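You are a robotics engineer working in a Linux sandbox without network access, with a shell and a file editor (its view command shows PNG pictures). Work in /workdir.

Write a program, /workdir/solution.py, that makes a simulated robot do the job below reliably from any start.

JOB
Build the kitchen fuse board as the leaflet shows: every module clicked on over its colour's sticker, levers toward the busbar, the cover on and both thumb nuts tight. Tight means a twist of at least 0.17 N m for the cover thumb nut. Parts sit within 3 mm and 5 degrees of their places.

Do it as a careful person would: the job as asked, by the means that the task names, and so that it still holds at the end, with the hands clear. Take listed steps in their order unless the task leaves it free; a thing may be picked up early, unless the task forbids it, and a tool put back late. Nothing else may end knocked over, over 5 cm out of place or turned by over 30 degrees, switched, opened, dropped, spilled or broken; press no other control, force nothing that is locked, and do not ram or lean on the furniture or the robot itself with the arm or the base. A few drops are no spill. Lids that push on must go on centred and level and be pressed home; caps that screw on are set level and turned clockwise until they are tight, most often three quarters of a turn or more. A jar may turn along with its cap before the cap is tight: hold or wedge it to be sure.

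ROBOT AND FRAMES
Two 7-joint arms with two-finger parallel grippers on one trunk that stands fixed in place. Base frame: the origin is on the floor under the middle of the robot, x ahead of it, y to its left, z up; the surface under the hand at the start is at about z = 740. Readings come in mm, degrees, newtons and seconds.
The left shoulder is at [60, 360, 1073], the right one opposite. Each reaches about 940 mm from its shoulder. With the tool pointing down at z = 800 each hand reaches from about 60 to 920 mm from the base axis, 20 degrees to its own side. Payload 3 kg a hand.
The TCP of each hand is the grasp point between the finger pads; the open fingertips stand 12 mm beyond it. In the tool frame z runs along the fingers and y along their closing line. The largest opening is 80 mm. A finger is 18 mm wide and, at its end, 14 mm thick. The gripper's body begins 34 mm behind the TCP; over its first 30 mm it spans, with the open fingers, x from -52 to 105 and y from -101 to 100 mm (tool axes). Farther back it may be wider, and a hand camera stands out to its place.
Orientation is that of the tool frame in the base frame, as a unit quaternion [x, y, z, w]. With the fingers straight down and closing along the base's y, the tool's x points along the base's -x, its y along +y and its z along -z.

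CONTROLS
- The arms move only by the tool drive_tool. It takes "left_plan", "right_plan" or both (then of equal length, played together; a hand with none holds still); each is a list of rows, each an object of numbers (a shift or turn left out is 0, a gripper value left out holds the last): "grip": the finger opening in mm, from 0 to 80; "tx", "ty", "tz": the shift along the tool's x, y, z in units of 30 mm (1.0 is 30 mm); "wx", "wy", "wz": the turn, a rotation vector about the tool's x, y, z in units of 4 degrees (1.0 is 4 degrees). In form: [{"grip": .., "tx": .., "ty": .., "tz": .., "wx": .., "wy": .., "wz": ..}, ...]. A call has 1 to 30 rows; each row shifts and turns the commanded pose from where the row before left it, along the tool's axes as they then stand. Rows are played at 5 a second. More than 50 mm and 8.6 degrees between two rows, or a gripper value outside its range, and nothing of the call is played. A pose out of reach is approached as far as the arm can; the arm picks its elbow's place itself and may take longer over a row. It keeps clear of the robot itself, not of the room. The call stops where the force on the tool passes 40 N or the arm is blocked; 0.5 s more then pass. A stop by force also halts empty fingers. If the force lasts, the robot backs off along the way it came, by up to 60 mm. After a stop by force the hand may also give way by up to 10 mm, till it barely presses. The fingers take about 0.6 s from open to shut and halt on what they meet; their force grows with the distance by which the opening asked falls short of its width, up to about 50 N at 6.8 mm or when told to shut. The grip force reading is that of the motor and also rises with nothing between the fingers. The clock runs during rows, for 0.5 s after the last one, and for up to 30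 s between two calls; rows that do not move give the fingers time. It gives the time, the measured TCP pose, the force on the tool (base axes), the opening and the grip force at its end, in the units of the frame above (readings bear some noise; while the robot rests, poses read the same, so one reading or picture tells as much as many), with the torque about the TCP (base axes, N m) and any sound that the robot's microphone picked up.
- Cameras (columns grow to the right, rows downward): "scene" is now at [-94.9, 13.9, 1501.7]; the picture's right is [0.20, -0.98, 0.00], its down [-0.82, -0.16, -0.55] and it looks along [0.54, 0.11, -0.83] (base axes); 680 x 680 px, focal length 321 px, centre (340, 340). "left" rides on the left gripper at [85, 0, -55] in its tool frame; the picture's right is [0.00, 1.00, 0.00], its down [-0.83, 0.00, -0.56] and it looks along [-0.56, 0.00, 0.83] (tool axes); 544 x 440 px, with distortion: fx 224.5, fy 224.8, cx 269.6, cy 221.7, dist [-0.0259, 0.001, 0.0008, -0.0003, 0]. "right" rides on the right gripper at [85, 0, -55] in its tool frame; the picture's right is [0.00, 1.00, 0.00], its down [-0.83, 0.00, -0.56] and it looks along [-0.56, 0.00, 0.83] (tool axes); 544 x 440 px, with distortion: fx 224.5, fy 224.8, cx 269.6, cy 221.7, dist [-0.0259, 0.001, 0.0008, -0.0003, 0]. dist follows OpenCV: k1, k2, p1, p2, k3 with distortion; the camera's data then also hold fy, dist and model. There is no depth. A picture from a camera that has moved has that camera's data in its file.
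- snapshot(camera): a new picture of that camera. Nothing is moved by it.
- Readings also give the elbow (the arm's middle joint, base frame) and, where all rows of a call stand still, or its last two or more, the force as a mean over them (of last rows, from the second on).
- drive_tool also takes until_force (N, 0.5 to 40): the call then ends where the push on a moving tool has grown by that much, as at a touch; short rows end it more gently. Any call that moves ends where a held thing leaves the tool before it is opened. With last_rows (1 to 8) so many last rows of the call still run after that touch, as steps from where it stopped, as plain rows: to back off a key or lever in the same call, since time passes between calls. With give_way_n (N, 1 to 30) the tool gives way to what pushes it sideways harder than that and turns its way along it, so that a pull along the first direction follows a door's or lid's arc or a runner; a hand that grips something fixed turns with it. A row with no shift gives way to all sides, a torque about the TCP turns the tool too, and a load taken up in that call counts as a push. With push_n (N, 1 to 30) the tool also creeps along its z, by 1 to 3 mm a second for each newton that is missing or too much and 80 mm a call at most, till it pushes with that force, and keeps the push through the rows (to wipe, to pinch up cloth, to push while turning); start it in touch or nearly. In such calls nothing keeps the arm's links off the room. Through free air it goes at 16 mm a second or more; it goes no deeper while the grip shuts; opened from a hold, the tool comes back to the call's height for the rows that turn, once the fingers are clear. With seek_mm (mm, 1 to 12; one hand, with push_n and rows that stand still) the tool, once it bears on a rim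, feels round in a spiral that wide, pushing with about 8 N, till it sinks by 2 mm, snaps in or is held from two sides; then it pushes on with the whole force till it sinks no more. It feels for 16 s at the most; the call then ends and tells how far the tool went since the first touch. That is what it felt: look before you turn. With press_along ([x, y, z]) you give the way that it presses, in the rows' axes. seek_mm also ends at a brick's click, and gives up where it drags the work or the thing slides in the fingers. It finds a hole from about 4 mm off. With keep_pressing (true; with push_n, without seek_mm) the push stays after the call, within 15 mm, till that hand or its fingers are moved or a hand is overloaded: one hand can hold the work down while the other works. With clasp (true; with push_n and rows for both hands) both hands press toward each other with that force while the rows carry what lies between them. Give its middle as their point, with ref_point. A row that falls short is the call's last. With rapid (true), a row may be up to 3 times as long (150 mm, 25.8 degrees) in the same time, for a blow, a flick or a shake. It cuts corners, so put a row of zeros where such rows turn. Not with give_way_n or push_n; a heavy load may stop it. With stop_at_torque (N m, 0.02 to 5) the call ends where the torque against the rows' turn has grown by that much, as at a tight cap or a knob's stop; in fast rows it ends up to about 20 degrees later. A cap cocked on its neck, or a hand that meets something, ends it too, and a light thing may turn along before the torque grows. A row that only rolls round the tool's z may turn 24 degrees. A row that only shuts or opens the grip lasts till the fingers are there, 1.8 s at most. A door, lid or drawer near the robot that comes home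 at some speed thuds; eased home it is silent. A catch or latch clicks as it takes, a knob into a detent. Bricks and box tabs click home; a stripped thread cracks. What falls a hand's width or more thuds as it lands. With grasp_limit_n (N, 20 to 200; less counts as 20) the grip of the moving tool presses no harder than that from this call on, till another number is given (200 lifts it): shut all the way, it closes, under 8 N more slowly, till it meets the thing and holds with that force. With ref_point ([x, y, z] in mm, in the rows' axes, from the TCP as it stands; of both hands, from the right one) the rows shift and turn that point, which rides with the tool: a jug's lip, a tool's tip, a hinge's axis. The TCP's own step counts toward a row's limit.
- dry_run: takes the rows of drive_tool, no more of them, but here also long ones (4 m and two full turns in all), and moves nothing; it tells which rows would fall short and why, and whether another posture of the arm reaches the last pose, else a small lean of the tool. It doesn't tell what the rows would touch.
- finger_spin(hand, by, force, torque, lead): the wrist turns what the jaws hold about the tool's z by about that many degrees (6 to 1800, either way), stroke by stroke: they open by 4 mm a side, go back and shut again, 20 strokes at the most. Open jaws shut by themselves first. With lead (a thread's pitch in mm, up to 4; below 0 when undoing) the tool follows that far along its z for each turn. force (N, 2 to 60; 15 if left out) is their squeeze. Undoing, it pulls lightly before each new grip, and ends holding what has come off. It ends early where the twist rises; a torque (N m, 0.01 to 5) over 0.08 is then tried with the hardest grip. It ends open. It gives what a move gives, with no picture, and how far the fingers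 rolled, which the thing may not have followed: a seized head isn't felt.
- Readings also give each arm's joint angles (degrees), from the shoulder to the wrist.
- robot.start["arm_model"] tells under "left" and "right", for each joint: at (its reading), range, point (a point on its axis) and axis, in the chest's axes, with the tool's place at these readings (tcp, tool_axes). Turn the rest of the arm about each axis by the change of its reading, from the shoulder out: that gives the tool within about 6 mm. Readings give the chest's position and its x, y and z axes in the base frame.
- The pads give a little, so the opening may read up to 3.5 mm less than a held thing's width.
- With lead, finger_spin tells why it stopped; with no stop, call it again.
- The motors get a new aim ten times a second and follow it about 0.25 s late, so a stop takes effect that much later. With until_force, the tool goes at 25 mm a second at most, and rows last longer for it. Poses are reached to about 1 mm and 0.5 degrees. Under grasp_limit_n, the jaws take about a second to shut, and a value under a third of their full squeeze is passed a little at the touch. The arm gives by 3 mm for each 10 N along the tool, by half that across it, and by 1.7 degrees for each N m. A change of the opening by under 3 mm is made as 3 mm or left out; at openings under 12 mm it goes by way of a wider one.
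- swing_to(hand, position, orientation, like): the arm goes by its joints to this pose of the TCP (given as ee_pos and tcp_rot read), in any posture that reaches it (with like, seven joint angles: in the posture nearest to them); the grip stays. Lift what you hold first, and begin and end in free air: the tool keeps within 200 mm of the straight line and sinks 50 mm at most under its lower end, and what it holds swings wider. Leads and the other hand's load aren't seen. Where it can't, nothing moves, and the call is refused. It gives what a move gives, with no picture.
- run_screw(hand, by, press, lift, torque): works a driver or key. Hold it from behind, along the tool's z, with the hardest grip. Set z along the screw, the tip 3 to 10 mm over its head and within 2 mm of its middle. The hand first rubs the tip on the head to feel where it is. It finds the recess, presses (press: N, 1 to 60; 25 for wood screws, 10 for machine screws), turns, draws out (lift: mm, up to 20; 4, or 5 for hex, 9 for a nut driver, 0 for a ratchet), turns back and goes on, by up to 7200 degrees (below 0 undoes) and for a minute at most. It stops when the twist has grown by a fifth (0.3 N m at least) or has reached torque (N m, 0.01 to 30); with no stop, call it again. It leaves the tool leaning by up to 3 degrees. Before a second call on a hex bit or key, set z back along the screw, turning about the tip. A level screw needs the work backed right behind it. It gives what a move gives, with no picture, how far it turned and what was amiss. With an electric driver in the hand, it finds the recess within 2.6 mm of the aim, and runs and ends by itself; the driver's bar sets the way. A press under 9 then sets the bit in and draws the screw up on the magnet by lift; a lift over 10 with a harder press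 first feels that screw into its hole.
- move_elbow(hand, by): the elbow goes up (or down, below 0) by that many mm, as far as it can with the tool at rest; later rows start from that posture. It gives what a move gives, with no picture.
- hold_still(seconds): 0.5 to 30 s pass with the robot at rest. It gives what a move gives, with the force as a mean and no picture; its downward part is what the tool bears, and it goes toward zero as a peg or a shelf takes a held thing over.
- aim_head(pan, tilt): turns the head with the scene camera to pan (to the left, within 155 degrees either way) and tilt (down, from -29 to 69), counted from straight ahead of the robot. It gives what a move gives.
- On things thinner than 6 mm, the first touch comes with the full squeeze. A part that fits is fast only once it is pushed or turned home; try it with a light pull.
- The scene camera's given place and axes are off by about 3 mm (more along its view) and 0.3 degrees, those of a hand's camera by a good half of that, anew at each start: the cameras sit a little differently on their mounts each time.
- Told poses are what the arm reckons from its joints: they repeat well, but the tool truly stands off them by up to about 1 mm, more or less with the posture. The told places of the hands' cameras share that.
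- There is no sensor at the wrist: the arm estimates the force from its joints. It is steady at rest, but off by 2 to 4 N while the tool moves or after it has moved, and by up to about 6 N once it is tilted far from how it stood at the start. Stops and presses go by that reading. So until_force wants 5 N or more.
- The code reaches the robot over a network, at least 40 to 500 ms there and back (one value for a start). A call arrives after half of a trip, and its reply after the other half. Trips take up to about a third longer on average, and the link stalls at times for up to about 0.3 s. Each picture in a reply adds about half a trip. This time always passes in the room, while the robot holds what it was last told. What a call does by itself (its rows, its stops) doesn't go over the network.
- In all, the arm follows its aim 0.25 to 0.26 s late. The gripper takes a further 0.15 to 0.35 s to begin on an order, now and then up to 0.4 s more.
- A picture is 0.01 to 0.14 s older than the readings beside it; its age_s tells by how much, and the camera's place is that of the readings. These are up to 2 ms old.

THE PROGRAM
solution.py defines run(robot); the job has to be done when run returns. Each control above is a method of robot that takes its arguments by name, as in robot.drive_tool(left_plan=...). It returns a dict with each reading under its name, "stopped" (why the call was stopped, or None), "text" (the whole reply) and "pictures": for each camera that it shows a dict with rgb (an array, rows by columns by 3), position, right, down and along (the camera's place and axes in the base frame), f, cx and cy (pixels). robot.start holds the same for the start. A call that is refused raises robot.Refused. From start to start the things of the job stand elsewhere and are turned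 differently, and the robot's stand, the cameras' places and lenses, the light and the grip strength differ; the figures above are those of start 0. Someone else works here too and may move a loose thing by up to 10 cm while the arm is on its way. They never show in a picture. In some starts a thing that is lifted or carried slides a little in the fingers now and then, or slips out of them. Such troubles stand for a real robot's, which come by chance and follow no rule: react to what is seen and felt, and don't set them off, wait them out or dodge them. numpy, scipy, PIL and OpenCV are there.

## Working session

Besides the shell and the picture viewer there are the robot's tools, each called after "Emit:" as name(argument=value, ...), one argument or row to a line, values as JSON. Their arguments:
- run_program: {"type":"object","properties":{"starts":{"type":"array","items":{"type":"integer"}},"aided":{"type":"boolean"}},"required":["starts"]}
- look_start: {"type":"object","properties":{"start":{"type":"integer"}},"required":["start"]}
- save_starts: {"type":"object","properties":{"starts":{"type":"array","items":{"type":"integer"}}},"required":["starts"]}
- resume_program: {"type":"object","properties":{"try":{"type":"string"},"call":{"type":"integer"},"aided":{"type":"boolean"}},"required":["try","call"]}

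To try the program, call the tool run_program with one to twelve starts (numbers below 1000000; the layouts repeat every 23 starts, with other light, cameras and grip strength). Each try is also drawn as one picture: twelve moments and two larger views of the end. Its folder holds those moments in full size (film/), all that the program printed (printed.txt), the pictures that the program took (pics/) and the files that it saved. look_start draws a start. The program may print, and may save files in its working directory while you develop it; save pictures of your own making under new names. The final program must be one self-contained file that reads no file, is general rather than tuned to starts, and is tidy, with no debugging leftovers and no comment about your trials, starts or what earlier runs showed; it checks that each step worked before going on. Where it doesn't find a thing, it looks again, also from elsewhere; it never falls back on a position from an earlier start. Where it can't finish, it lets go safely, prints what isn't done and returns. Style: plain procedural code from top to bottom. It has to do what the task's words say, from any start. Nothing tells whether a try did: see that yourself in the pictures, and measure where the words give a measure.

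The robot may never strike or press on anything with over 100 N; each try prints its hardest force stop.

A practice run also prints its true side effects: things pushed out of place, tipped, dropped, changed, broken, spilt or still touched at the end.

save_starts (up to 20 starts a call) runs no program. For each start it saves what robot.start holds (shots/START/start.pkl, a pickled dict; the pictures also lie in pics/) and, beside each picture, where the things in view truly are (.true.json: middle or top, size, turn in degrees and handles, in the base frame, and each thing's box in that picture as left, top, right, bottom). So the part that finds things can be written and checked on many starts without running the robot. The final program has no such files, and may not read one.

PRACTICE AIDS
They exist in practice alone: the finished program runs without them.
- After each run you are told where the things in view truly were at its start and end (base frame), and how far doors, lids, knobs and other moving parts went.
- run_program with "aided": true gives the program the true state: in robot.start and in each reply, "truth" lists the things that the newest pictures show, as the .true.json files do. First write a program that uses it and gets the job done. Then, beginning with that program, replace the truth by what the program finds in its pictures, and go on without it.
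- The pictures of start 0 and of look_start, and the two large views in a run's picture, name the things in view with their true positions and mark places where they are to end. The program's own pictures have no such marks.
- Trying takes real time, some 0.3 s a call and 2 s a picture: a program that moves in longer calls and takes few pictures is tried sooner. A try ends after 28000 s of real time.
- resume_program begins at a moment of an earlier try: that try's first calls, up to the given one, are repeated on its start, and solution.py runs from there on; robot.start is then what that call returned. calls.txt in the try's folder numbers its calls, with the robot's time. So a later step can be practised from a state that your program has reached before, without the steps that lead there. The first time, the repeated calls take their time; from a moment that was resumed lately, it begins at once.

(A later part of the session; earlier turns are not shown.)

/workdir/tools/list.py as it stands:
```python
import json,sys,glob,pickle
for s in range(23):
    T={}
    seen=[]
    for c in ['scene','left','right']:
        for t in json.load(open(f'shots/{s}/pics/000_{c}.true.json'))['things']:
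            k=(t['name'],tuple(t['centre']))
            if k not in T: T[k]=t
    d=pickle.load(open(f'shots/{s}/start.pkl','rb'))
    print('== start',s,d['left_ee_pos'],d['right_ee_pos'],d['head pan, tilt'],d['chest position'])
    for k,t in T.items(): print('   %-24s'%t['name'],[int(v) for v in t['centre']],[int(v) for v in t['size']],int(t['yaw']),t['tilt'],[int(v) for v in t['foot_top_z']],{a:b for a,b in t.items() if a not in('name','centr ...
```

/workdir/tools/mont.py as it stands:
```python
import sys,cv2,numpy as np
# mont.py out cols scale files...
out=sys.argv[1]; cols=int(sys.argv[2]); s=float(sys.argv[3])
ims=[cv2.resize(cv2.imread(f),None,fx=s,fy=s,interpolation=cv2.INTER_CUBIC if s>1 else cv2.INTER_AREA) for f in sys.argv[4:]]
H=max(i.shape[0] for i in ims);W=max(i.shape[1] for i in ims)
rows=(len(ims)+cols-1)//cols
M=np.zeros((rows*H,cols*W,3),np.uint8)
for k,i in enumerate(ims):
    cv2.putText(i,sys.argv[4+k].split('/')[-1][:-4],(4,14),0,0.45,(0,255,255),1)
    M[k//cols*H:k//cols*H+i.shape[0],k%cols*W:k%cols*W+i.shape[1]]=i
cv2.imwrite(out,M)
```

```bash
cd /workdir && python tools/list.py | cut -c1-900
```

```text
== start 0 [430.1, 304.5, 1049.4] [563.8, -130.1, 1039.0] [11.4, 56.5] [-0.1, -0.1, 1072.8]
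   fuse board case          [552, 125, 776] [250, 160, 72] 177 0 [740, 812] 
   cable entry grommet      [640, 247, 751] [30, 12, 23] 120 0 [740, 763] 
   cable entry grommet      [599, 337, 751] [30, 12, 23] 61 0 [740, 763] 
   cable entry grommet      [307, 60, 751] [30, 12, 23] 79 0 [740, 763] 
   yellow busbar            [338, 178, 753] [140, 16, 27] -97 0 [740, 767] 
   fuse board cover         [571, -58, 754] [250, 160, 28] -180 0 [740, 768] 
   red isolator             [354, -53, 758] [35, 80, 74] -171 90 [740, 775] 
   yellow safety trip       [245, -46, 758] [35, 80, 74] -46 90 [740, 775] 
   black hob breaker        [794, -4, 777] [17, 80, 74] 169 0 [740, 814] 
   purple oven breaker      [788, 150, 777] [17, 80, 74] 166 0 [740, 814] 
   blue worktop breaker     [355, 51, 777] [17, 80, 74] 169 0 [740, 814] 
   orange washer breaker    [731, 272, 777] [17, 80, 74] 168 0 [740, 814] 
   pink fridge breaker      [851, -17, 777] [17, 80, 74] 161 0 [740, 814] 
   green lighting breaker   [715, 126, 777] [17, 80, 74] -180 0 [740, 814] 
   blanking module          [874, 372, 749] [17, 80, 66] 116 90 [740, 757] 
   rail end stop            [849, 270, 759] [9, 48, 38] -165 0 [740, 778] 
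== start 1 [550.9, 369.9, 998.3] [606.3, -157.9, 1004.2] [-2.6, 54.1] [-0.1, -0.2, 1073.2]
   fuse board case          [522, 87, 776] [250, 160, 72] 172 0 [740, 812] 
   cable entry grommet      [346, 207, 751] [30, 12, 23] 129 0 [740, 763] 
   cable entry grommet      [245, 97, 751] [30, 12, 23] -54 0 [740, 763] 
   cable entry grommet      [358, -27, 751] [30, 12, 23] -125 0 [740, 763] 
   yellow busbar            [564, 236, 753] [140, 16, 27] -179 0 [740, 767] 
   fuse board cover         [557, -120, 754] [250, 160, 28] 177 0 [740, 768] 
   red isolator             [342, -178, 758] [35, 80, 74] 51 90 [740, 775] 
   yellow safety trip       [259, -140, 758] [35, 80, 74] -8 90 [740, 775] 
   black hob breaker        [775, -8, 777] [17, 80, 74] 179 0 [740, 814] 
   purple oven breaker      [869, -95, 777] [17, 80, 74] -179 0 [740, 814] 
   blue worktop breaker     [403, -70, 777] [17, 80, 74] 180 0 [740, 814] 
   orange washer breaker    [741, 146, 777] [17, 80, 74] -176 0 [740, 814] 
   pink fridge breaker      [759, -119, 777] [17, 80, 74] -168 0 [740, 814] 
   green lighting breaker   [707, 22, 777] [17, 80, 74] -174 0 [740, 814] 
   blanking module          [906, 209, 749] [17, 80, 66] -16 90 [740, 757] 
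   rail end stop            [815, 111, 759] [9, 48, 38] -151 0 [740, 778] 
== start 2 [576.6, 285.2, 1024.4] [528.6, -234.6, 1078.2] [-9.5, 55.1] [0.1, 0.0, 1073.0]
   fuse board case          [564, -25, 776] [250, 160, 72] 180 0 [740, 812] 
   cable entry grommet      [279, -42, 751] [30, 12, 23] -82 0 [740, 763] 
   cable entry grommet      [364, -250, 751] [30, 12, 23] 113 0 [740, 763] 
   cable entry grommet      [310, -78, 751] [30, 12, 23] 97 0 [740, 763] 
   yellow busbar            [282, 52, 753] [140, 16, 27] 178 0 [740, 767] 
   fuse board cover         [579, -226, 754] [250, 160, 28] -180 0 [740, 768] 
   red isolator             [537, 137, 758] [35, 80, 74] 104 90 [740, 775] 
   yellow safety trip       [271, -288, 758] [35, 80, 74] -115 90 [740, 775] 
   black hob breaker        [794, -41, 777] [17, 80, 74] 172 0 [740, 814] 
   purple oven breaker      [884, -88, 777] [17, 80, 74] 180 0 [740, 814] 
   blue worktop breaker     [391, -175, 777] [17, 80, 74] 160 0 [740, 814] 
   orange washer breaker    [694, 120, 777] [17, 80, 74] 165 0 [740, 814] 
   pink fridge breaker      [848, -93, 777] [17, 80, 74] 179 0 [740, 814] 
   green lighting breaker   [731, 19, 777] [17, 80, 74] -155 0 [740, 814] 
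   blanking module          [822, -243, 749] [17, 80, 66] 175 90 [740, 757] 
   rail end stop            [804, 41, 759] [9, 48, 38] 166 0 [740, 778] 
== start 3 [601.8, 187.1, 1062.3] [600.0, -294.3, 1045.5] [-8.9, 54.6] [-0.3, -0.2, 1072.9]
   fuse board case          [569, -14, 776] [250, 160, 72] -178 0 [740, 812] 
   cable entry grommet      [519, 223, 751] [30, 12, 23] -28 0 [740, 763] 
   cable entry grommet      [241, -46, 751] [30, 12, 23] -118 0 [740, 763] 
   cable entry grommet      [300, -34, 751] [30, 12, 23] 13 0 [740, 763] 
   yellow busbar            [253, 152, 753] [140, 16, 27] 60 0 [740, 767] 
   fuse board cover         [570, -207, 754] [250, 160, 28] 180 0 [740, 768] 
   red isolator             [389, -269, 758] [35, 80, 74] 105 90 [740, 775] 
   yellow safety trip       [318, -110, 758] [35, 80, 74] -158 90 [740, 775] 
   black hob breaker        [792, -31, 777] [17, 80, 74] -173 0 [740, 814] 
   purple oven breaker      [754, -221, 777] [17, 80, 74] -172 0 [740, 814] 
   blue worktop breaker     [408, -159, 777] [17, 80, 74] -179 0 [740, 814] 
   orange washer breaker    [734, 63, 777] [17, 80, 74] -173 0 [740, 814] 
   pink fridge breaker      [814, -199, 777] [17, 80, 74] 147 0 [740, 814] 
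   green lighting breaker   [745, -74, 777] [17, 80, 74] 175 0 [740, 814] 
   blanking module          [812, 162, 749] [17, 80, 66] 3 90 [740, 757] 
   rail end stop            [871, -88, 759] [9, 48, 38] -158 0 [740, 778] 
== start 4 [557.6, 335.6, 1080.3] [542.7, -176.0, 1093.5] [-7.0, 49.9] [0.3, 0.0, 1072.9]
   fuse board case          [565, 20, 776] [250, 160, 72] -179 0 [740, 812] 
   cable entry grommet      [361, 225, 751] [30, 12, 23] -156 0 [740, 763] 
   cable entry grommet      [429, 263, 751] [30, 12, 23] -38 0 [740, 763] 
   cable entry grommet      [294, -188, 751] [30, 12, 23] 114 0 [740, 763] 
   yellow busbar            [234, 44, 753] [140, 16, 27] 97 0 [740, 767] 
   fuse board cover         [570, -157, 754] [250, 160, 28] 180 0 [740, 768] 
   red isolator             [303, -99, 777] [35, 80, 74] 163 0 [740, 814] 
   yellow safety trip       [308, 64, 758] [35, 80, 74] 178 90 [740, 775] 
   black hob breaker        [791, -6, 777] [17, 80, 74] 170 0 [740, 814] 
   purple oven breaker      [899, -118, 777] [17, 80, 74] 168 0 [740, 814] 
   blue worktop breaker     [399, -168, 777] [17, 80, 74] 175 0 [740, 814] 
   orange washer breaker    [674, 181, 777] [17, 80, 74] 160 0 [740, 814] 
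   pink fridge breaker      [742, -141, 777] [17, 80, 74] -162 0 [740, 814] 
   green lighting breaker   [745, 12, 777] [17, 80, 74] 180 0 [740, 814] 
   blanking module          [563, 242, 749] [17, 80, 66] 169 90 [740, 757] 
   rail end stop            [838, -56, 759] [9, 48, 38] -161 0 [740, 778] 
== start 5 [561.1, 357.4, 993.8] [586.3, -181.7, 1006.5] [1.6, 55.7] [-0.2, 0.0, 1073.1]
   fuse board case          [524, 126, 776] [250, 160, 72] 178 0 [740, 812] 
   cable entry grommet      [258, -16, 751] [30, 12, 23] 63 0 [740, 763] 
   cable entry grommet      [537, 288, 751] [30, 12, 23] -159 0 [740, 763] 
   cable entry grommet      [251, 46, 751] [30, 12, 23] -132 0 [740, 763] 
   yellow busbar            [360, 125, 753] [140, 16, 27] 80 0 [740, 767] 
   fuse board cover         [555, -67, 754] [250, 160, 28] -178 0 [740, 768] 
   red isolator             [306, -103, 758] [35, 80, 74] -11 90 [740, 775] 
   yellow safety trip       [317, 308, 758] [35, 80, 74] -125 90 [740, 775] 
   black hob breaker        [747, -59, 777] [17, 80, 74] -145 0 [740, 814] 
   purple oven breaker      [875, -17, 777] [17, 80, 74] 174 0 [740, 814] 
   blue worktop breaker     [394, -39, 777] [17, 80, 74] 177 0 [740, 814] 
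   orange washer breaker    [774, 156, 777] [17, 80, 74] -166 0 [740, 814] 
   pink fridge breaker      [799, 43, 777] [17, 80, 74] -144 0 [740, 814] 
   green lighting breaker   [716, 93, 777] [17, 80, 74] -159 0 [740, 814] 
   blanking module          [690, 310, 749] [17, 80, 66] 151 90 [740, 757] 
   rail end stop            [796, 291, 759] [9, 48, 38] -166 0 [740, 778] 
== start 6 [510.8, 242.6, 1088.4] [603.3, -245.1, 1026.5] [2.7, 56.7] [0.1, -0.1, 1072.9]
   fuse board case          [575, 23, 776] [250, 160, 72] -178 0 [740, 812] 
   cable entry grommet      [354, 196, 751] [30, 12, 23] -97 0 [740, 763] 
   cable entry grommet      [495, 156, 751] [30, 12, 23] -156 0 [740, 763] 
   cable entry grommet      [409, 4, 751] [30, 12, 23] 8 0 [740, 763] 
   yellow busbar            [224, -5, 753] [140, 16, 27] -90 0 [740, 767] 
   fuse board cover         [563, -166, 754] [250, 160, 28] 179 0 [740, 768] 
   red isolator             [339, -216, 758] [35, 80, 74] 79 90 [740, 775] 
   yellow safety trip       [384, 114, 758] [35, 80, 74] 102 90 [740, 775] 
   black hob breaker        [796, -41, 777] [17, 80, 74] 177 0 [740, 814] 
   purple oven breaker      [890, -15, 777] [17, 80, 74] 179 0 [740, 814] 
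   blue worktop breaker     [403, -120, 777] [17, 80, 74] 180 0 [740, 814] 
   orange washer breaker    [743, 57, 777] [17, 80, 74] 163 0 [740, 814] 
   pink fridge breaker      [774, -165, 777] [17, 80, 74] -150 0 [740, 814] 
   green lighting breaker   [759, -54, 777] [17, 80, 74] 179 0 [740, 814] 
   blanking module          [614, 255, 749] [17, 80, 66] -170 90 [740, 757] 
   rail end stop            [826, 190, 759] [9, 48, 38] -147 0 [740, 778] 
== start 7 [542.5, 253.4, 1083.6] [511.7, -187.2, 1035.1] [1.4, 55.8] [0.0, 0.1, 1072.9]
   fuse board case          [578, 76, 776] [250, 160, 72] -111 0 [740, 812] 
   cable entry grommet      [557, -116, 751] [30, 12, 23] -46 0 [740, 763] 
   cable entry grommet      [353, -326, 751] [30, 12, 23] 155 0 [740, 763] 
   cable entry grommet      [420, 117, 751] [30, 12, 23] -5 0 [740, 763] 
   yellow busbar            [313, 105, 753] [140, 16, 27] -125 0 [740, 767] 
   fuse board cover         [567, -262, 754] [250, 160, 28] 176 0 [740, 768] 
   red isolator             [351, -223, 777] [35, 80, 74] 180 0 [740, 814] 
   yellow safety trip       [250, -156, 758] [35, 80, 74] -94 90 [740, 775] 
   black hob breaker        [785, -195, 777] [17, 80, 74] -162 0 [740, 814] 
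   purple oven breaker      [895, -189, 777] [17, 80, 74] 178 0 [740, 814] 
   blue worktop breaker     [404, -248, 777] [17, 80, 74] 175 0 [740, 814] 
   orange washer breaker    [732, -16, 777] [17, 80, 74] -171 0 [740, 814] 
   pink fridge breaker      [786, -78, 777] [17, 80, 74] 165 0 [740, 814] 
   green lighting breaker   [729, -194, 777] [17, 80, 74] 172 0 [740, 814] 
   blanking module          [837, 69, 749] [17, 80, 66] 103 90 [740, 757] 
   rail end stop            [728, -98, 759] [9, 48, 38] -179 0 [740, 778] 
== start 8 [529.5, 180.9, 1068.1] [657.8, -227.1, 991.4] [4.3, 52.5] [-0.0, -0.1, 1073.2]
   fuse board case          [576, 35, 776] [250, 160, 72] -177 0 [740, 812] 
   cable entry grommet      [391, 51, 751] [30, 12, 23] 168 0 [740, 763] 
   cable entry grommet      [522, 260, 751] [30, 12, 23] 35 0 [740, 763] 
   cable entry grommet      [270, 23, 751] [30, 12, 23] -19 0 [740, 763] 
   yellow busbar            [304, 157, 753] [140, 16, 27] 79 0 [740, 767] 
   fuse board cover         [574, -166, 754] [250, 160, 28] 177 0 [740, 768] 
   red isolator             [340, -216, 758] [35, 80, 74] 18 90 [740, 775] 
   yellow safety trip       [251, -159, 758] [35, 80, 74] 9 90 [740, 775] 
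   black hob breaker        [785, -54, 777] [17, 80, 74] 174 0 [740, 814] 
   purple oven breaker      [879, -84, 777] [17, 80, 74] -179 0 [740, 814] 
   blue worktop breaker     [389, -17, 777] [17, 80, 74] 149 0 [740, 814] 
   orange washer breaker    [767, 118, 777] [17, 80, 74] -171 0 [740, 814] 
   pink fridge breaker      [827, -83, 777] [17, 80, 74] 174 0 [740, 814] 
   green lighting breaker   [739, -37, 777] [17, 80, 74] 170 0 [740, 814] 
   blanking module          [841, 162, 749] [17, 80, 66] -2 90 [740, 757] 
   rail end stop            [832, 55, 759] [9, 48, 38] -165 0 [740, 778] 
== start 9 [622.1, 272.6, 1045.7] [598.4, -209.3, 1073.2] [-3.9, 52.7] [0.0, 0.2, 1072.9]
   fuse board case          [584, 33, 776] [250, 160, 72] 178 0 [740, 812] 
   cable entry grommet      [357, -46, 751] [30, 12, 23] 166 0 [740, 763] 
   cable entry grommet      [340, -231, 751] [30, 12, 23] -54 0 [740, 763] 
   cable entry grommet      [470, 177, 751] [30, 12, 23] 140 0 [740, 763] 
   yellow busbar            [401, 220, 753] [140, 16, 27] 85 0 [740, 767] 
   fuse board cover         [582, -176, 754] [250, 160, 28] 179 0 [740, 768] 
   red isolator             [336, -124, 777] [35, 80, 74] 173 0 [740, 814] 
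   yellow safety trip       [239, -146, 777] [35, 80, 74] 180 0 [740, 814] 
   black hob breaker        [791, 72, 777] [17, 80, 74] -171 0 [740, 814] 
   purple oven breaker      [901, -47, 777] [17, 80, 74] -179 0 [740, 814] 
   blue worktop breaker     [398, -134, 777] [17, 80, 74] -178 0 [740, 814] 
   orange washer breaker    [659, 198, 777] [17, 80, 74] 148 0 [740, 814] 
   pink fridge breaker      [815, -161, 777] [17, 80, 74] 161 0 [740, 814] 
   green lighting breaker   [746, -111, 777] [17, 80, 74] 165 0 [740, 814] 
   blanking module          [551, 224, 749] [17, 80, 66] -65 90 [740, 757] 
   rail end stop            [757, 154, 759] [9, 48, 38] -163 0 [740, 778] 
== start 10 [552.9, 182.9, 1000.0] [493.4, -299.6, 1036.4] [-10.5, 52.7] [0.1, 0.0, 1073.0]
   fuse board case          [579, -48, 776] [250, 160, 72] 179 0 [740, 812] 
   cable entry grommet      [599, 135, 751] [30, 12, 23] -20 0 [740, 763] 
   cable entry grommet      [240, -284, 751] [30, 12, 23] 147 0 [740, 763] 
   cable entry grommet      [487, 214, 751] [30, 12, 23] -88 0 [740, 763] 
   yellow busbar            [292, 167, 753] [140, 16, 27] 109 0 [740, 767] 
   fuse board cover         [575, -243, 754] [250, 160, 28] 178 0 [740, 768] 
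   red isolator             [323, -98, 758] [35, 80, 74] -44 90 [740, 775] 
   yellow safety trip       [357, -356, 758] [35, 80, 74] -104 90 [740, 775] 
   black hob breaker        [784, -133, 777] [17, 80, 74] -168 0 [740, 814] 
   purple oven breaker      [882, -258, 777] [17, 80, 74] -164 0 [740, 814] 
   blue worktop breaker     [386, -249, 777] [17, 80, 74] 159 0 [740, 814] 
   orange washer breaker    [753, -28, 777] [17, 80, 74] -166 0 [740, 814] 
   pink fridge breaker      [858, -154, 777] [17, 80, 74] -168 0 [740, 814] 
   green lighting breaker   [735, -142, 777] [17, 80, 74] 177 0 [740, 814] 
   blanking module          [800, -259, 749] [17, 80, 66] 5 90 [740, 757] 
   rail end stop            [834, -20, 759] [9, 48, 38] -164 0 [740, 778] 
== start 11 [620.5, 289.6, 1076.4] [533.8, -222.0, 1013.9] [-5.4, 47.1] [0.0, -0.1, 1073.0]
   fuse board case          [591, 124, 776] [250, 160, 72] 98 0 [740, 812] 
   cable entry grommet      [258, -182, 751] [30, 12, 23] -4 0 [740, 763] 
   cable entry grommet      [241, 80, 751] [30, 12, 23] 86 0 [740, 763] 
   cable entry grommet      [296, 199, 751] [30, 12, 23] 67 0 [740, 763] 
   yellow busbar            [388, 46, 753] [140, 16, 27] 78 0 [740, 767] 
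   fuse board cover         [572, -143, 754] [250, 160, 28] -173 0 [740, 768] 
   red isolator             [354, -123, 777] [35, 80, 74] 176 0 [740, 814] 
   yellow safety trip       [271, -100, 758] [35, 80, 74] 96 90 [740, 775] 
   black hob breaker        [775, -152, 777] [17, 80, 74] -148 0 [740, 814] 
   purple oven breaker      [911, -66, 777] [17, 80, 74] -174 0 [740, 814] 
   blue worktop breaker     [403, -163, 777] [17, 80, 74] -176 0 [740, 814] 
   orange washer breaker    [733, 138, 777] [17, 80, 74] -159 0 [740, 814] 
   pink fridge breaker      [801, -27, 777] [17, 80, 74] -176 0 [740, 814] 
   green lighting breaker   [733, 8, 777] [17, 80, 74] -179 0 [740, 814] 
   blanking module          [787, 96, 773] [17, 80, 66] -175 0 [740, 806] 
   rail end stop            [858, -16, 759] [9, 48, 38] 157 0 [740, 778] 
== start 12 [563.1, 362.3, 1016.5] [639.3, -237.2, 1042.7] [-3.5, 51.0] [0.0, -0.1, 1073.0]
   fuse board case          [570, 35, 776] [250, 160, 72] 180 0 [740, 812] 
   cable entry grommet      [405, 2, 751] [30, 12, 23] -95 0 [740, 763] 
   cable entry grommet      [488, 179, 751] [30, 12, 23] 77 0 [740, 763] 
   cable entry grommet      [324, 5, 751] [30, 12, 23] -149 0 [740, 763] 
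   yellow busbar            [422, 205, 753] [140, 16, 27] -94 0 [740, 767] 
   fuse board cover         [569, -151, 754] [250, 160, 28] 180 0 [740, 768] 
   red isolator             [345, -88, 777] [35, 80, 74] 179 0 [740, 814] 
   yellow safety trip       [263, -80, 777] [35, 80, 74] -165 0 [740, 814] 
   black hob breaker        [787, 4, 777] [17, 80, 74] -159 0 [740, 814] 
   purple oven breaker      [900, -90, 777] [17, 80, 74] -158 0 [740, 814] 
   blue worktop breaker     [391, -176, 777] [17, 80, 74] -177 0 [740, 814] 
   orange washer breaker    [692, 194, 777] [17, 80, 74] -162 0 [740, 814] 
   pink fridge breaker      [811, -109, 777] [17, 80, 74] -175 0 [740, 814] 
   green lighting breaker   [729, -61, 777] [17, 80, 74] -172 0 [740, 814] 
   blanking module          [747, -174, 749] [17, 80, 66] -175 90 [740, 757] 
   rail end stop            [856, 130, 759] [9, 48, 38] 168 0 [740, 778] 
== start 13 [599.1, 331.7, 1085.3] [496.6, -136.4, 1012.5] [9.5, 53.7] [0.0, -0.0, 1072.9]
   fuse board case          [570, 85, 776] [250, 160, 72] 180 0 [740, 812] 
   cable entry grommet      [361, -4, 751] [30, 12, 23] -73 0 [740, 763] 
   cable entry grommet      [682, 224, 751] [30, 12, 23] -16 0 [740, 763] 
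   cable entry grommet      [387, -134, 751] [30, 12, 23] -9 0 [740, 763] 
   yellow busbar            [250, 254, 753] [140, 16, 27] 62 0 [740, 767] 
   fuse board cover         [579, -103, 754] [250, 160, 28] 175 0 [740, 768] 
   red isolator             [418, 272, 758] [35, 80, 74] 88 90 [740, 775] 
   yellow safety trip       [244, 7, 758] [35, 80, 74] 155 90 [740, 775] 
   black hob breaker        [788, 106, 777] [17, 80, 74] -164 0 [740, 814] 
   purple oven breaker      [905, -35, 777] [17, 80, 74] 165 0 [740, 814] 
   blue worktop breaker     [414, -48, 777] [17, 80, 74] -172 0 [740, 814] 
   orange washer breaker    [740, 190, 777] [17, 80, 74] 177 0 [740, 814] 
   pink fridge breaker      [850, 8, 777] [17, 80, 74] 178 0 [740, 814] 
   green lighting breaker   [749, 9, 777] [17, 80, 74] -178 0 [740, 814] 
   blanking module          [781, -119, 749] [17, 80, 66] 142 90 [740, 757] 
   rail end stop            [825, 203, 759] [9, 48, 38] -172 0 [740, 778] 
== start 14 [445.8, 377.5, 1043.3] [545.8, -96.2, 1095.2] [9.9, 55.7] [-0.1, -0.1, 1073.0]
   fuse board case          [517, 160, 776] [250, 160, 72] 95 0 [740, 812] 
   cable entry grommet      [309, 21, 751] [30, 12, 23] -160 0 [740, 763] 
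   cable entry grommet      [361, 8, 751] [30, 12, 23] -39 0 [740, 763] 
   cable entry grommet      [342, -160, 751] [30, 12, 23] 45 0 [740, 763] 
   yellow busbar            [329, 177, 753] [140, 16, 27] 85 0 [740, 767] 
   fuse board cover         [576, -73, 754] [250, 160, 28] 177 0 [740, 768] 
   red isolator             [355, -89, 777] [35, 80, 74] -179 0 [740, 814] 
   yellow safety trip       [250, -109, 758] [35, 80, 74] -25 90 [740, 775] 
   black hob breaker        [778, -97, 777] [17, 80, 74] -150 0 [740, 814] 
   purple oven breaker      [902, -82, 777] [17, 80, 74] 141 0 [740, 814] 
   blue worktop breaker     [414, -114, 777] [17, 80, 74] -171 0 [740, 814] 
   orange washer breaker    [713, 117, 777] [17, 80, 74] -146 0 [740, 814] 
   pink fridge breaker      [842, 22, 777] [17, 80, 74] -148 0 [740, 814] 
   green lighting breaker   [649, 78, 777] [17, 80, 74] -169 0 [740, 814] 
   blanking module          [701, 260, 749] [17, 80, 66] 103 90 [740, 757] 
   rail end stop            [838, 111, 759] [9, 48, 38] -172 0 [740, 778] 
== start 15 [523.9, 253.9, 1096.3] [588.9, -191.2, 998.2] [5.8, 57.4] [-0.0, 0.1, 1073.1]
   fuse board case          [536, 102, 776] [250, 160, 72] 85 0 [740, 812] 
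   cable entry grommet      [291, -87, 751] [30, 12, 23] 176 0 [740, 763] 
   cable entry grommet      [311, 36, 751] [30, 12, 23] 55 0 [740, 763] 
   cable entry grommet      [284, 137, 751] [30, 12, 23] -117 0 [740, 763] 
   yellow busbar            [328, 87, 753] [140, 16, 27] 6 0 [740, 767] 
   fuse board cover         [567, -150, 754] [250, 160, 28] -178 0 [740, 768] 
   red isolator             [348, -126, 777] [35, 80, 74] -176 0 [740, 814] 
   yellow safety trip       [255, -165, 758] [35, 80, 74] 34 90 [740, 775] 
   black hob breaker        [784, -15, 777] [17, 80, 74] 174 0 [740, 814] 
   purple oven breaker      [885, -122, 777] [17, 80, 74] 165 0 [740, 814] 
   blue worktop breaker     [403, -128, 777] [17, 80, 74] 178 0 [740, 814] 
   orange washer breaker    [699, 88, 777] [17, 80, 74] 172 0 [740, 814] 
   pink fridge breaker      [832, -36, 777] [17, 80, 74] 177 0 [740, 814] 
   green lighting breaker   [725, -28, 777] [17, 80, 74] 180 0 [740, 814] 
   blanking module          [751, -153, 749] [17, 80, 66] 91 90 [740, 757] 
   rail end stop            [764, 93, 759] [9, 48, 38] -150 0 [740, 778] 
== start 16 [579.5, 178.5, 1010.9] [499.2, -240.8, 1010.7] [-8.6, 52.9] [0.1, -0.1, 1073.0]
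   fuse board case          [570, 25, 776] [250, 160, 72] 179 0 [740, 812] 
   cable entry grommet      [273, -30, 751] [30, 12, 23] -130 0 [740, 763] 
   cable entry grommet      [313, 105, 751] [30, 12, 23] -56 0 [740, 763] 
   cable entry grommet      [321, -246, 751] [30, 12, 23] 35 0 [740, 763] 
   yellow busbar            [268, 170, 753] [140, 16, 27] 84 0 [740, 767] 
   fuse board cover         [570, -157, 754] [250, 160, 28] 180 0 [740, 768] 
   red isolator             [346, -76, 777] [35, 80, 74] 163 0 [740, 814] 
   yellow safety trip       [236, -116, 758] [35, 80, 74] 167 90 [740, 775] 
   black hob breaker        [779, -130, 777] [17, 80, 74] 169 0 [740, 814] 
   purple oven breaker      [794, 24, 777] [17, 80, 74] 167 0 [740, 814] 
   blue worktop breaker     [404, -82, 777] [17, 80, 74] 176 0 [740, 814] 
   orange washer breaker    [745, 58, 777] [17, 80, 74] 176 0 [740, 814] 
   pink fridge breaker      [843, -103, 777] [17, 80, 74] -173 0 [740, 814] 
   green lighting breaker   [738, -67, 777] [17, 80, 74] 180 0 [740, 814] 
   blanking module          [720, 279, 749] [17, 80, 66] 4 90 [740, 757] 
   rail end stop            [819, 149, 759] [9, 48, 38] 163 0 [740, 778] 
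== start 17 [566.2, 236.2, 1066.2] [618.1, -269.4, 992.8] [-1.4, 50.3] [-0.2, -0.1, 1073.1]
   fuse board case          [563, 99, 776] [250, 160, 72] 94 0 [740, 812] 
   cable entry grommet      [229, -155, 751] [30, 12, 23] 104 0 [740, 763] 
   cable entry grommet      [373, -9, 751] [30, 12, 23] 80 0 [740, 763] 
   cable entry grommet      [424, -12, 751] [30, 12, 23] 148 0 [740, 763] 
   yellow busbar            [433, 93, 753] [140, 16, 27] -77 0 [740, 767] 
   fuse board cover         [566, -155, 754] [250, 160, 28] 178 0 [740, 768] 
   red isolator             [321, -190, 758] [35, 80, 74] -14 90 [740, 775] 
   yellow safety trip       [305, -48, 758] [35, 80, 74] 9 90 [740, 775] 
   black hob breaker        [792, 29, 777] [17, 80, 74] 167 0 [740, 814] 
   purple oven breaker      [895, -18, 777] [17, 80, 74] -166 0 [740, 814] 
   blue worktop breaker     [411, -130, 777] [17, 80, 74] -176 0 [740, 814] 
   orange washer breaker    [691, -11, 777] [17, 80, 74] -161 0 [740, 814] 
   pink fridge breaker      [854, -24, 777] [17, 80, 74] 180 0 [740, 814] 
   green lighting breaker   [722, -110, 777] [17, 80, 74] 177 0 [740, 814] 
   blanking module          [859, -126, 773] [17, 80, 66] -93 0 [740, 806] 
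   rail end stop            [734, 174, 759] [9, 48, 38] 173 0 [740, 778] 
== start 18 [593.1, 334.5, 1010.9] [586.8, -166.9, 1043.8] [9.3, 53.0] [0.2, -0.1, 1073.1]
   fuse board case          [579, 32, 776] [250, 160, 72] -180 0 [740, 812] 
   cable entry grommet      [323, -23, 751] [30, 12, 23] 148 0 [740, 763] 
   cable entry grommet      [419, 75, 751] [30, 12, 23] -121 0 [740, 763] 
   cable entry grommet      [495, 171, 751] [30, 12, 23] 110 0 [740, 763] 
   yellow busbar            [296, 66, 753] [140, 16, 27] -168 0 [740, 767] 
   fuse board cover         [567, -165, 754] [250, 160, 28] 180 0 [740, 768] 
   red isolator             [350, -215, 758] [35, 80, 74] 92 90 [740, 775] 
   yellow safety trip       [241, -186, 758] [35, 80, 74] 18 90 [740, 775] 
   black hob breaker        [784, -29, 777] [17, 80, 74] -178 0 [740, 814] 
   purple oven breaker      [792, 72, 777] [17, 80, 74] 175 0 [740, 814] 
   blue worktop breaker     [410, -117, 777] [17, 80, 74] -170 0 [740, 814] 
   orange washer breaker    [706, 187, 777] [17, 80, 74] -167 0 [740, 814] 
   pink fridge breaker      [875, -16, 777] [17, 80, 74] -165 0 [740, 814] 
   green lighting breaker   [737, -45, 777] [17, 80, 74] 180 0 [740, 814] 
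   blanking module          [866, -118, 749] [17, 80, 66] 67 90 [740, 757] 
   rail end stop            [847, 141, 759] [9, 48, 38] 160 0 [740, 778] 
== start 19 [409.0, 35.6, 1071.3] [533.6, -429.1, 1074.2] [-12.1, 51.8] [0.0, -0.3, 1073.0]
   fuse board case          [575, -77, 776] [250, 160, 72] -179 0 [740, 812] 
   cable entry grommet      [354, -62, 751] [30, 12, 23] 164 0 [740, 763] 
   cable entry grommet      [313, 39, 751] [30, 12, 23] -89 0 [740, 763] 
   cable entry grommet      [402, 20, 751] [30, 12, 23] 75 0 [740, 763] 
   yellow busbar            [310, -280, 753] [140, 16, 27] -4 0 [740, 767] 
   fuse board cover         [564, -259, 754] [250, 160, 28] 178 0 [740, 768] 
   red isolator             [355, -199, 777] [35, 80, 74] 173 0 [740, 814] 
   yellow safety trip       [265, -184, 758] [35, 80, 74] -2 90 [740, 775] 
   black hob breaker        [767, -254, 777] [17, 80, 74] 178 0 [740, 814] 
   purple oven breaker      [897, -133, 777] [17, 80, 74] 176 0 [740, 814] 
   blue worktop breaker     [411, -211, 777] [17, 80, 74] 179 0 [740, 814] 
   orange washer breaker    [738, -47, 777] [17, 80, 74] -176 0 [740, 814] 
   pink fridge breaker      [784, -54, 777] [17, 80, 74] -176 0 [740, 814] 
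   green lighting breaker   [751, -151, 777] [17, 80, 74] -177 0 [740, 814] 
   blanking module          [858, -301, 749] [17, 80, 66] -109 90 [740, 757] 
   rail end stop            [763, 39, 759] [9, 48, 38] -179 0 [740, 778] 
== start 20 [590.9, 197.7, 1052.4] [623.6, -245.5, 989.2] [-7.7, 48.8] [0.1, 0.1, 1072.8]
   fuse board case          [572, 22, 776] [250, 160, 72] -175 0 [740, 812] 
   cable entry grommet      [310, -39, 751] [30, 12, 23] 144 0 [740, 763] 
   cable entry grommet      [382, -8, 751] [30, 12, 23] -27 0 [740, 763] 
   cable entry grommet      [220, -84, 751] [30, 12, 23] -50 0 [740, 763] 
   yellow busbar            [497, 220, 753] [140, 16, 27] -36 0 [740, 767] 
   fuse board cover         [577, -201, 754] [250, 160, 28] 174 0 [740, 768] 
   red isolator             [315, -144, 758] [35, 80, 74] -135 90 [740, 775] 
   yellow safety trip       [265, -268, 758] [35, 80, 74] 166 90 [740, 775] 
   black hob breaker        [779, -40, 777] [17, 80, 74] 168 0 [740, 814] 
   purple oven breaker      [883, -87, 777] [17, 80, 74] -164 0 [740, 814] 
   blue worktop breaker     [400, -221, 777] [17, 80, 74] 172 0 [740, 814] 
   orange washer breaker    [738, 82, 777] [17, 80, 74] 172 0 [740, 814] 
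   pink fridge breaker      [835, -95, 777] [17, 80, 74] 180 0 [740, 814] 
   green lighting breaker   [754, -157, 777] [17, 80, 74] 179 0 [740, 814] 
   blanking module          [868, -226, 749] [17, 80, 66] 87 90 [740, 757] 
   rail end stop            [795, 116, 759] [9, 48, 38] -156 0 [740, 778] 
== start 21 [570.5, 189.1, 1087.5] [506.7, -267.6, 1042.0] [2.1, 43.3] [0.0, -0.1, 1073.0]
   fuse board case          [620, -15, 776] [250, 160, 72] 180 0 [740, 812] 
   cable entry grommet      [373, -184, 751] [30, 12, 23] -140 0 [740, 763] 
   cable entry grommet      [491, 134, 751] [30, 12, 23] 139 0 [740, 763] 
   cable entry grommet      [338, 147, 751] [30, 12, 23] -131 0 [740, 763] 
   yellow busbar            [589, 167, 753] [140, 16, 27] -139 0 [740, 767] 
   fuse board cover         [636, -211, 754] [250, 160, 28] -178 0 [740, 768] 
   red isolator             [344, -105, 777] [35, 80, 74] -177 0 [740, 814] 
   yellow safety trip       [301, -293, 758] [35, 80, 74] -12 90 [740, 775] 
   black hob breaker        [835, -42, 777] [17, 80, 74] 175 0 [740, 814] 
   purple oven breaker      [825, -146, 777] [17, 80, 74] -172 0 [740, 814] 
   blue worktop breaker     [451, -103, 777] [17, 80, 74] 158 0 [740, 814] 
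   orange washer breaker    [772, 2, 777] [17, 80, 74] 180 0 [740, 814] 
   pink fridge breaker      [895, -176, 777] [17, 80, 74] 152 0 [740, 814] 
   green lighting breaker   [787, -95, 777] [17, 80, 74] 180 0 [740, 814] 
   blanking module          [713, 169, 749] [17, 80, 66] 73 90 [740, 757] 
   rail end stop            [821, 98, 759] [9, 48, 38] -161 0 [740, 778] 
== start 22 [539.8, 312.3, 1039.8] [498.5, -170.2, 996.1] [6.1, 50.7] [-0.1, -0.1, 1073.0]
   fuse board case          [519, 34, 776] [250, 160, 72] -175 0 [740, 812] 
   cable entry grommet      [368, -237, 751] [30, 12, 23] 153 0 [740, 763] 
   cable entry grommet      [334, 120, 751] [30, 12, 23] 142 0 [740, 763] 
   cable entry grommet      [363, -177, 751] [30, 12, 23] -96 0 [740, 763] 
   yellow busbar            [359, 243, 753] [140, 16, 27] -33 0 [740, 767] 
   fuse board cover         [585, -166, 754] [250, 160, 28] -179 0 [740, 768] 
   red isolator             [274, -210, 758] [35, 80, 74] -144 90 [740, 775] 
   yellow safety trip       [252, 112, 758] [35, 80, 74] -82 90 [740, 775] 
   black hob breaker        [791, -55, 777] [17, 80, 74] 164 0 [740, 814] 
   purple oven breaker      [900, -66, 777] [17, 80, 74] -179 0 [740, 814] 
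   blue worktop breaker     [432, -116, 777] [17, 80, 74] 179 0 [740, 814] 
   orange washer breaker    [689, 182, 777] [17, 80, 74] 167 0 [740, 814] 
   pink fridge breaker      [842, -82, 777] [17, 80, 74] 171 0 [740, 814] 
   green lighting breaker   [713, 25, 777] [17, 80, 74] 171 0 [740, 814] 
   blanking module          [813, 216, 749] [17, 80, 66] -127 90 [740, 757] 
   rail end stop            [750, -10, 759] [9, 48, 38] 176 0 [740, 778] 
```

```bash
cd /workdir && python tools/mont.py view/a.png 3 1.0 runs/004_start0/c01.png runs/004_start0/c08.png runs/004_start0/c18.png runs/005_start0/h0.png runs/005_start0/h2.png runs/005_start0/h4.png runs/004_start0/earth2.png runs/004_start0/red2.png runs/004_start0/nut2.png
```

```text
(no output)
```

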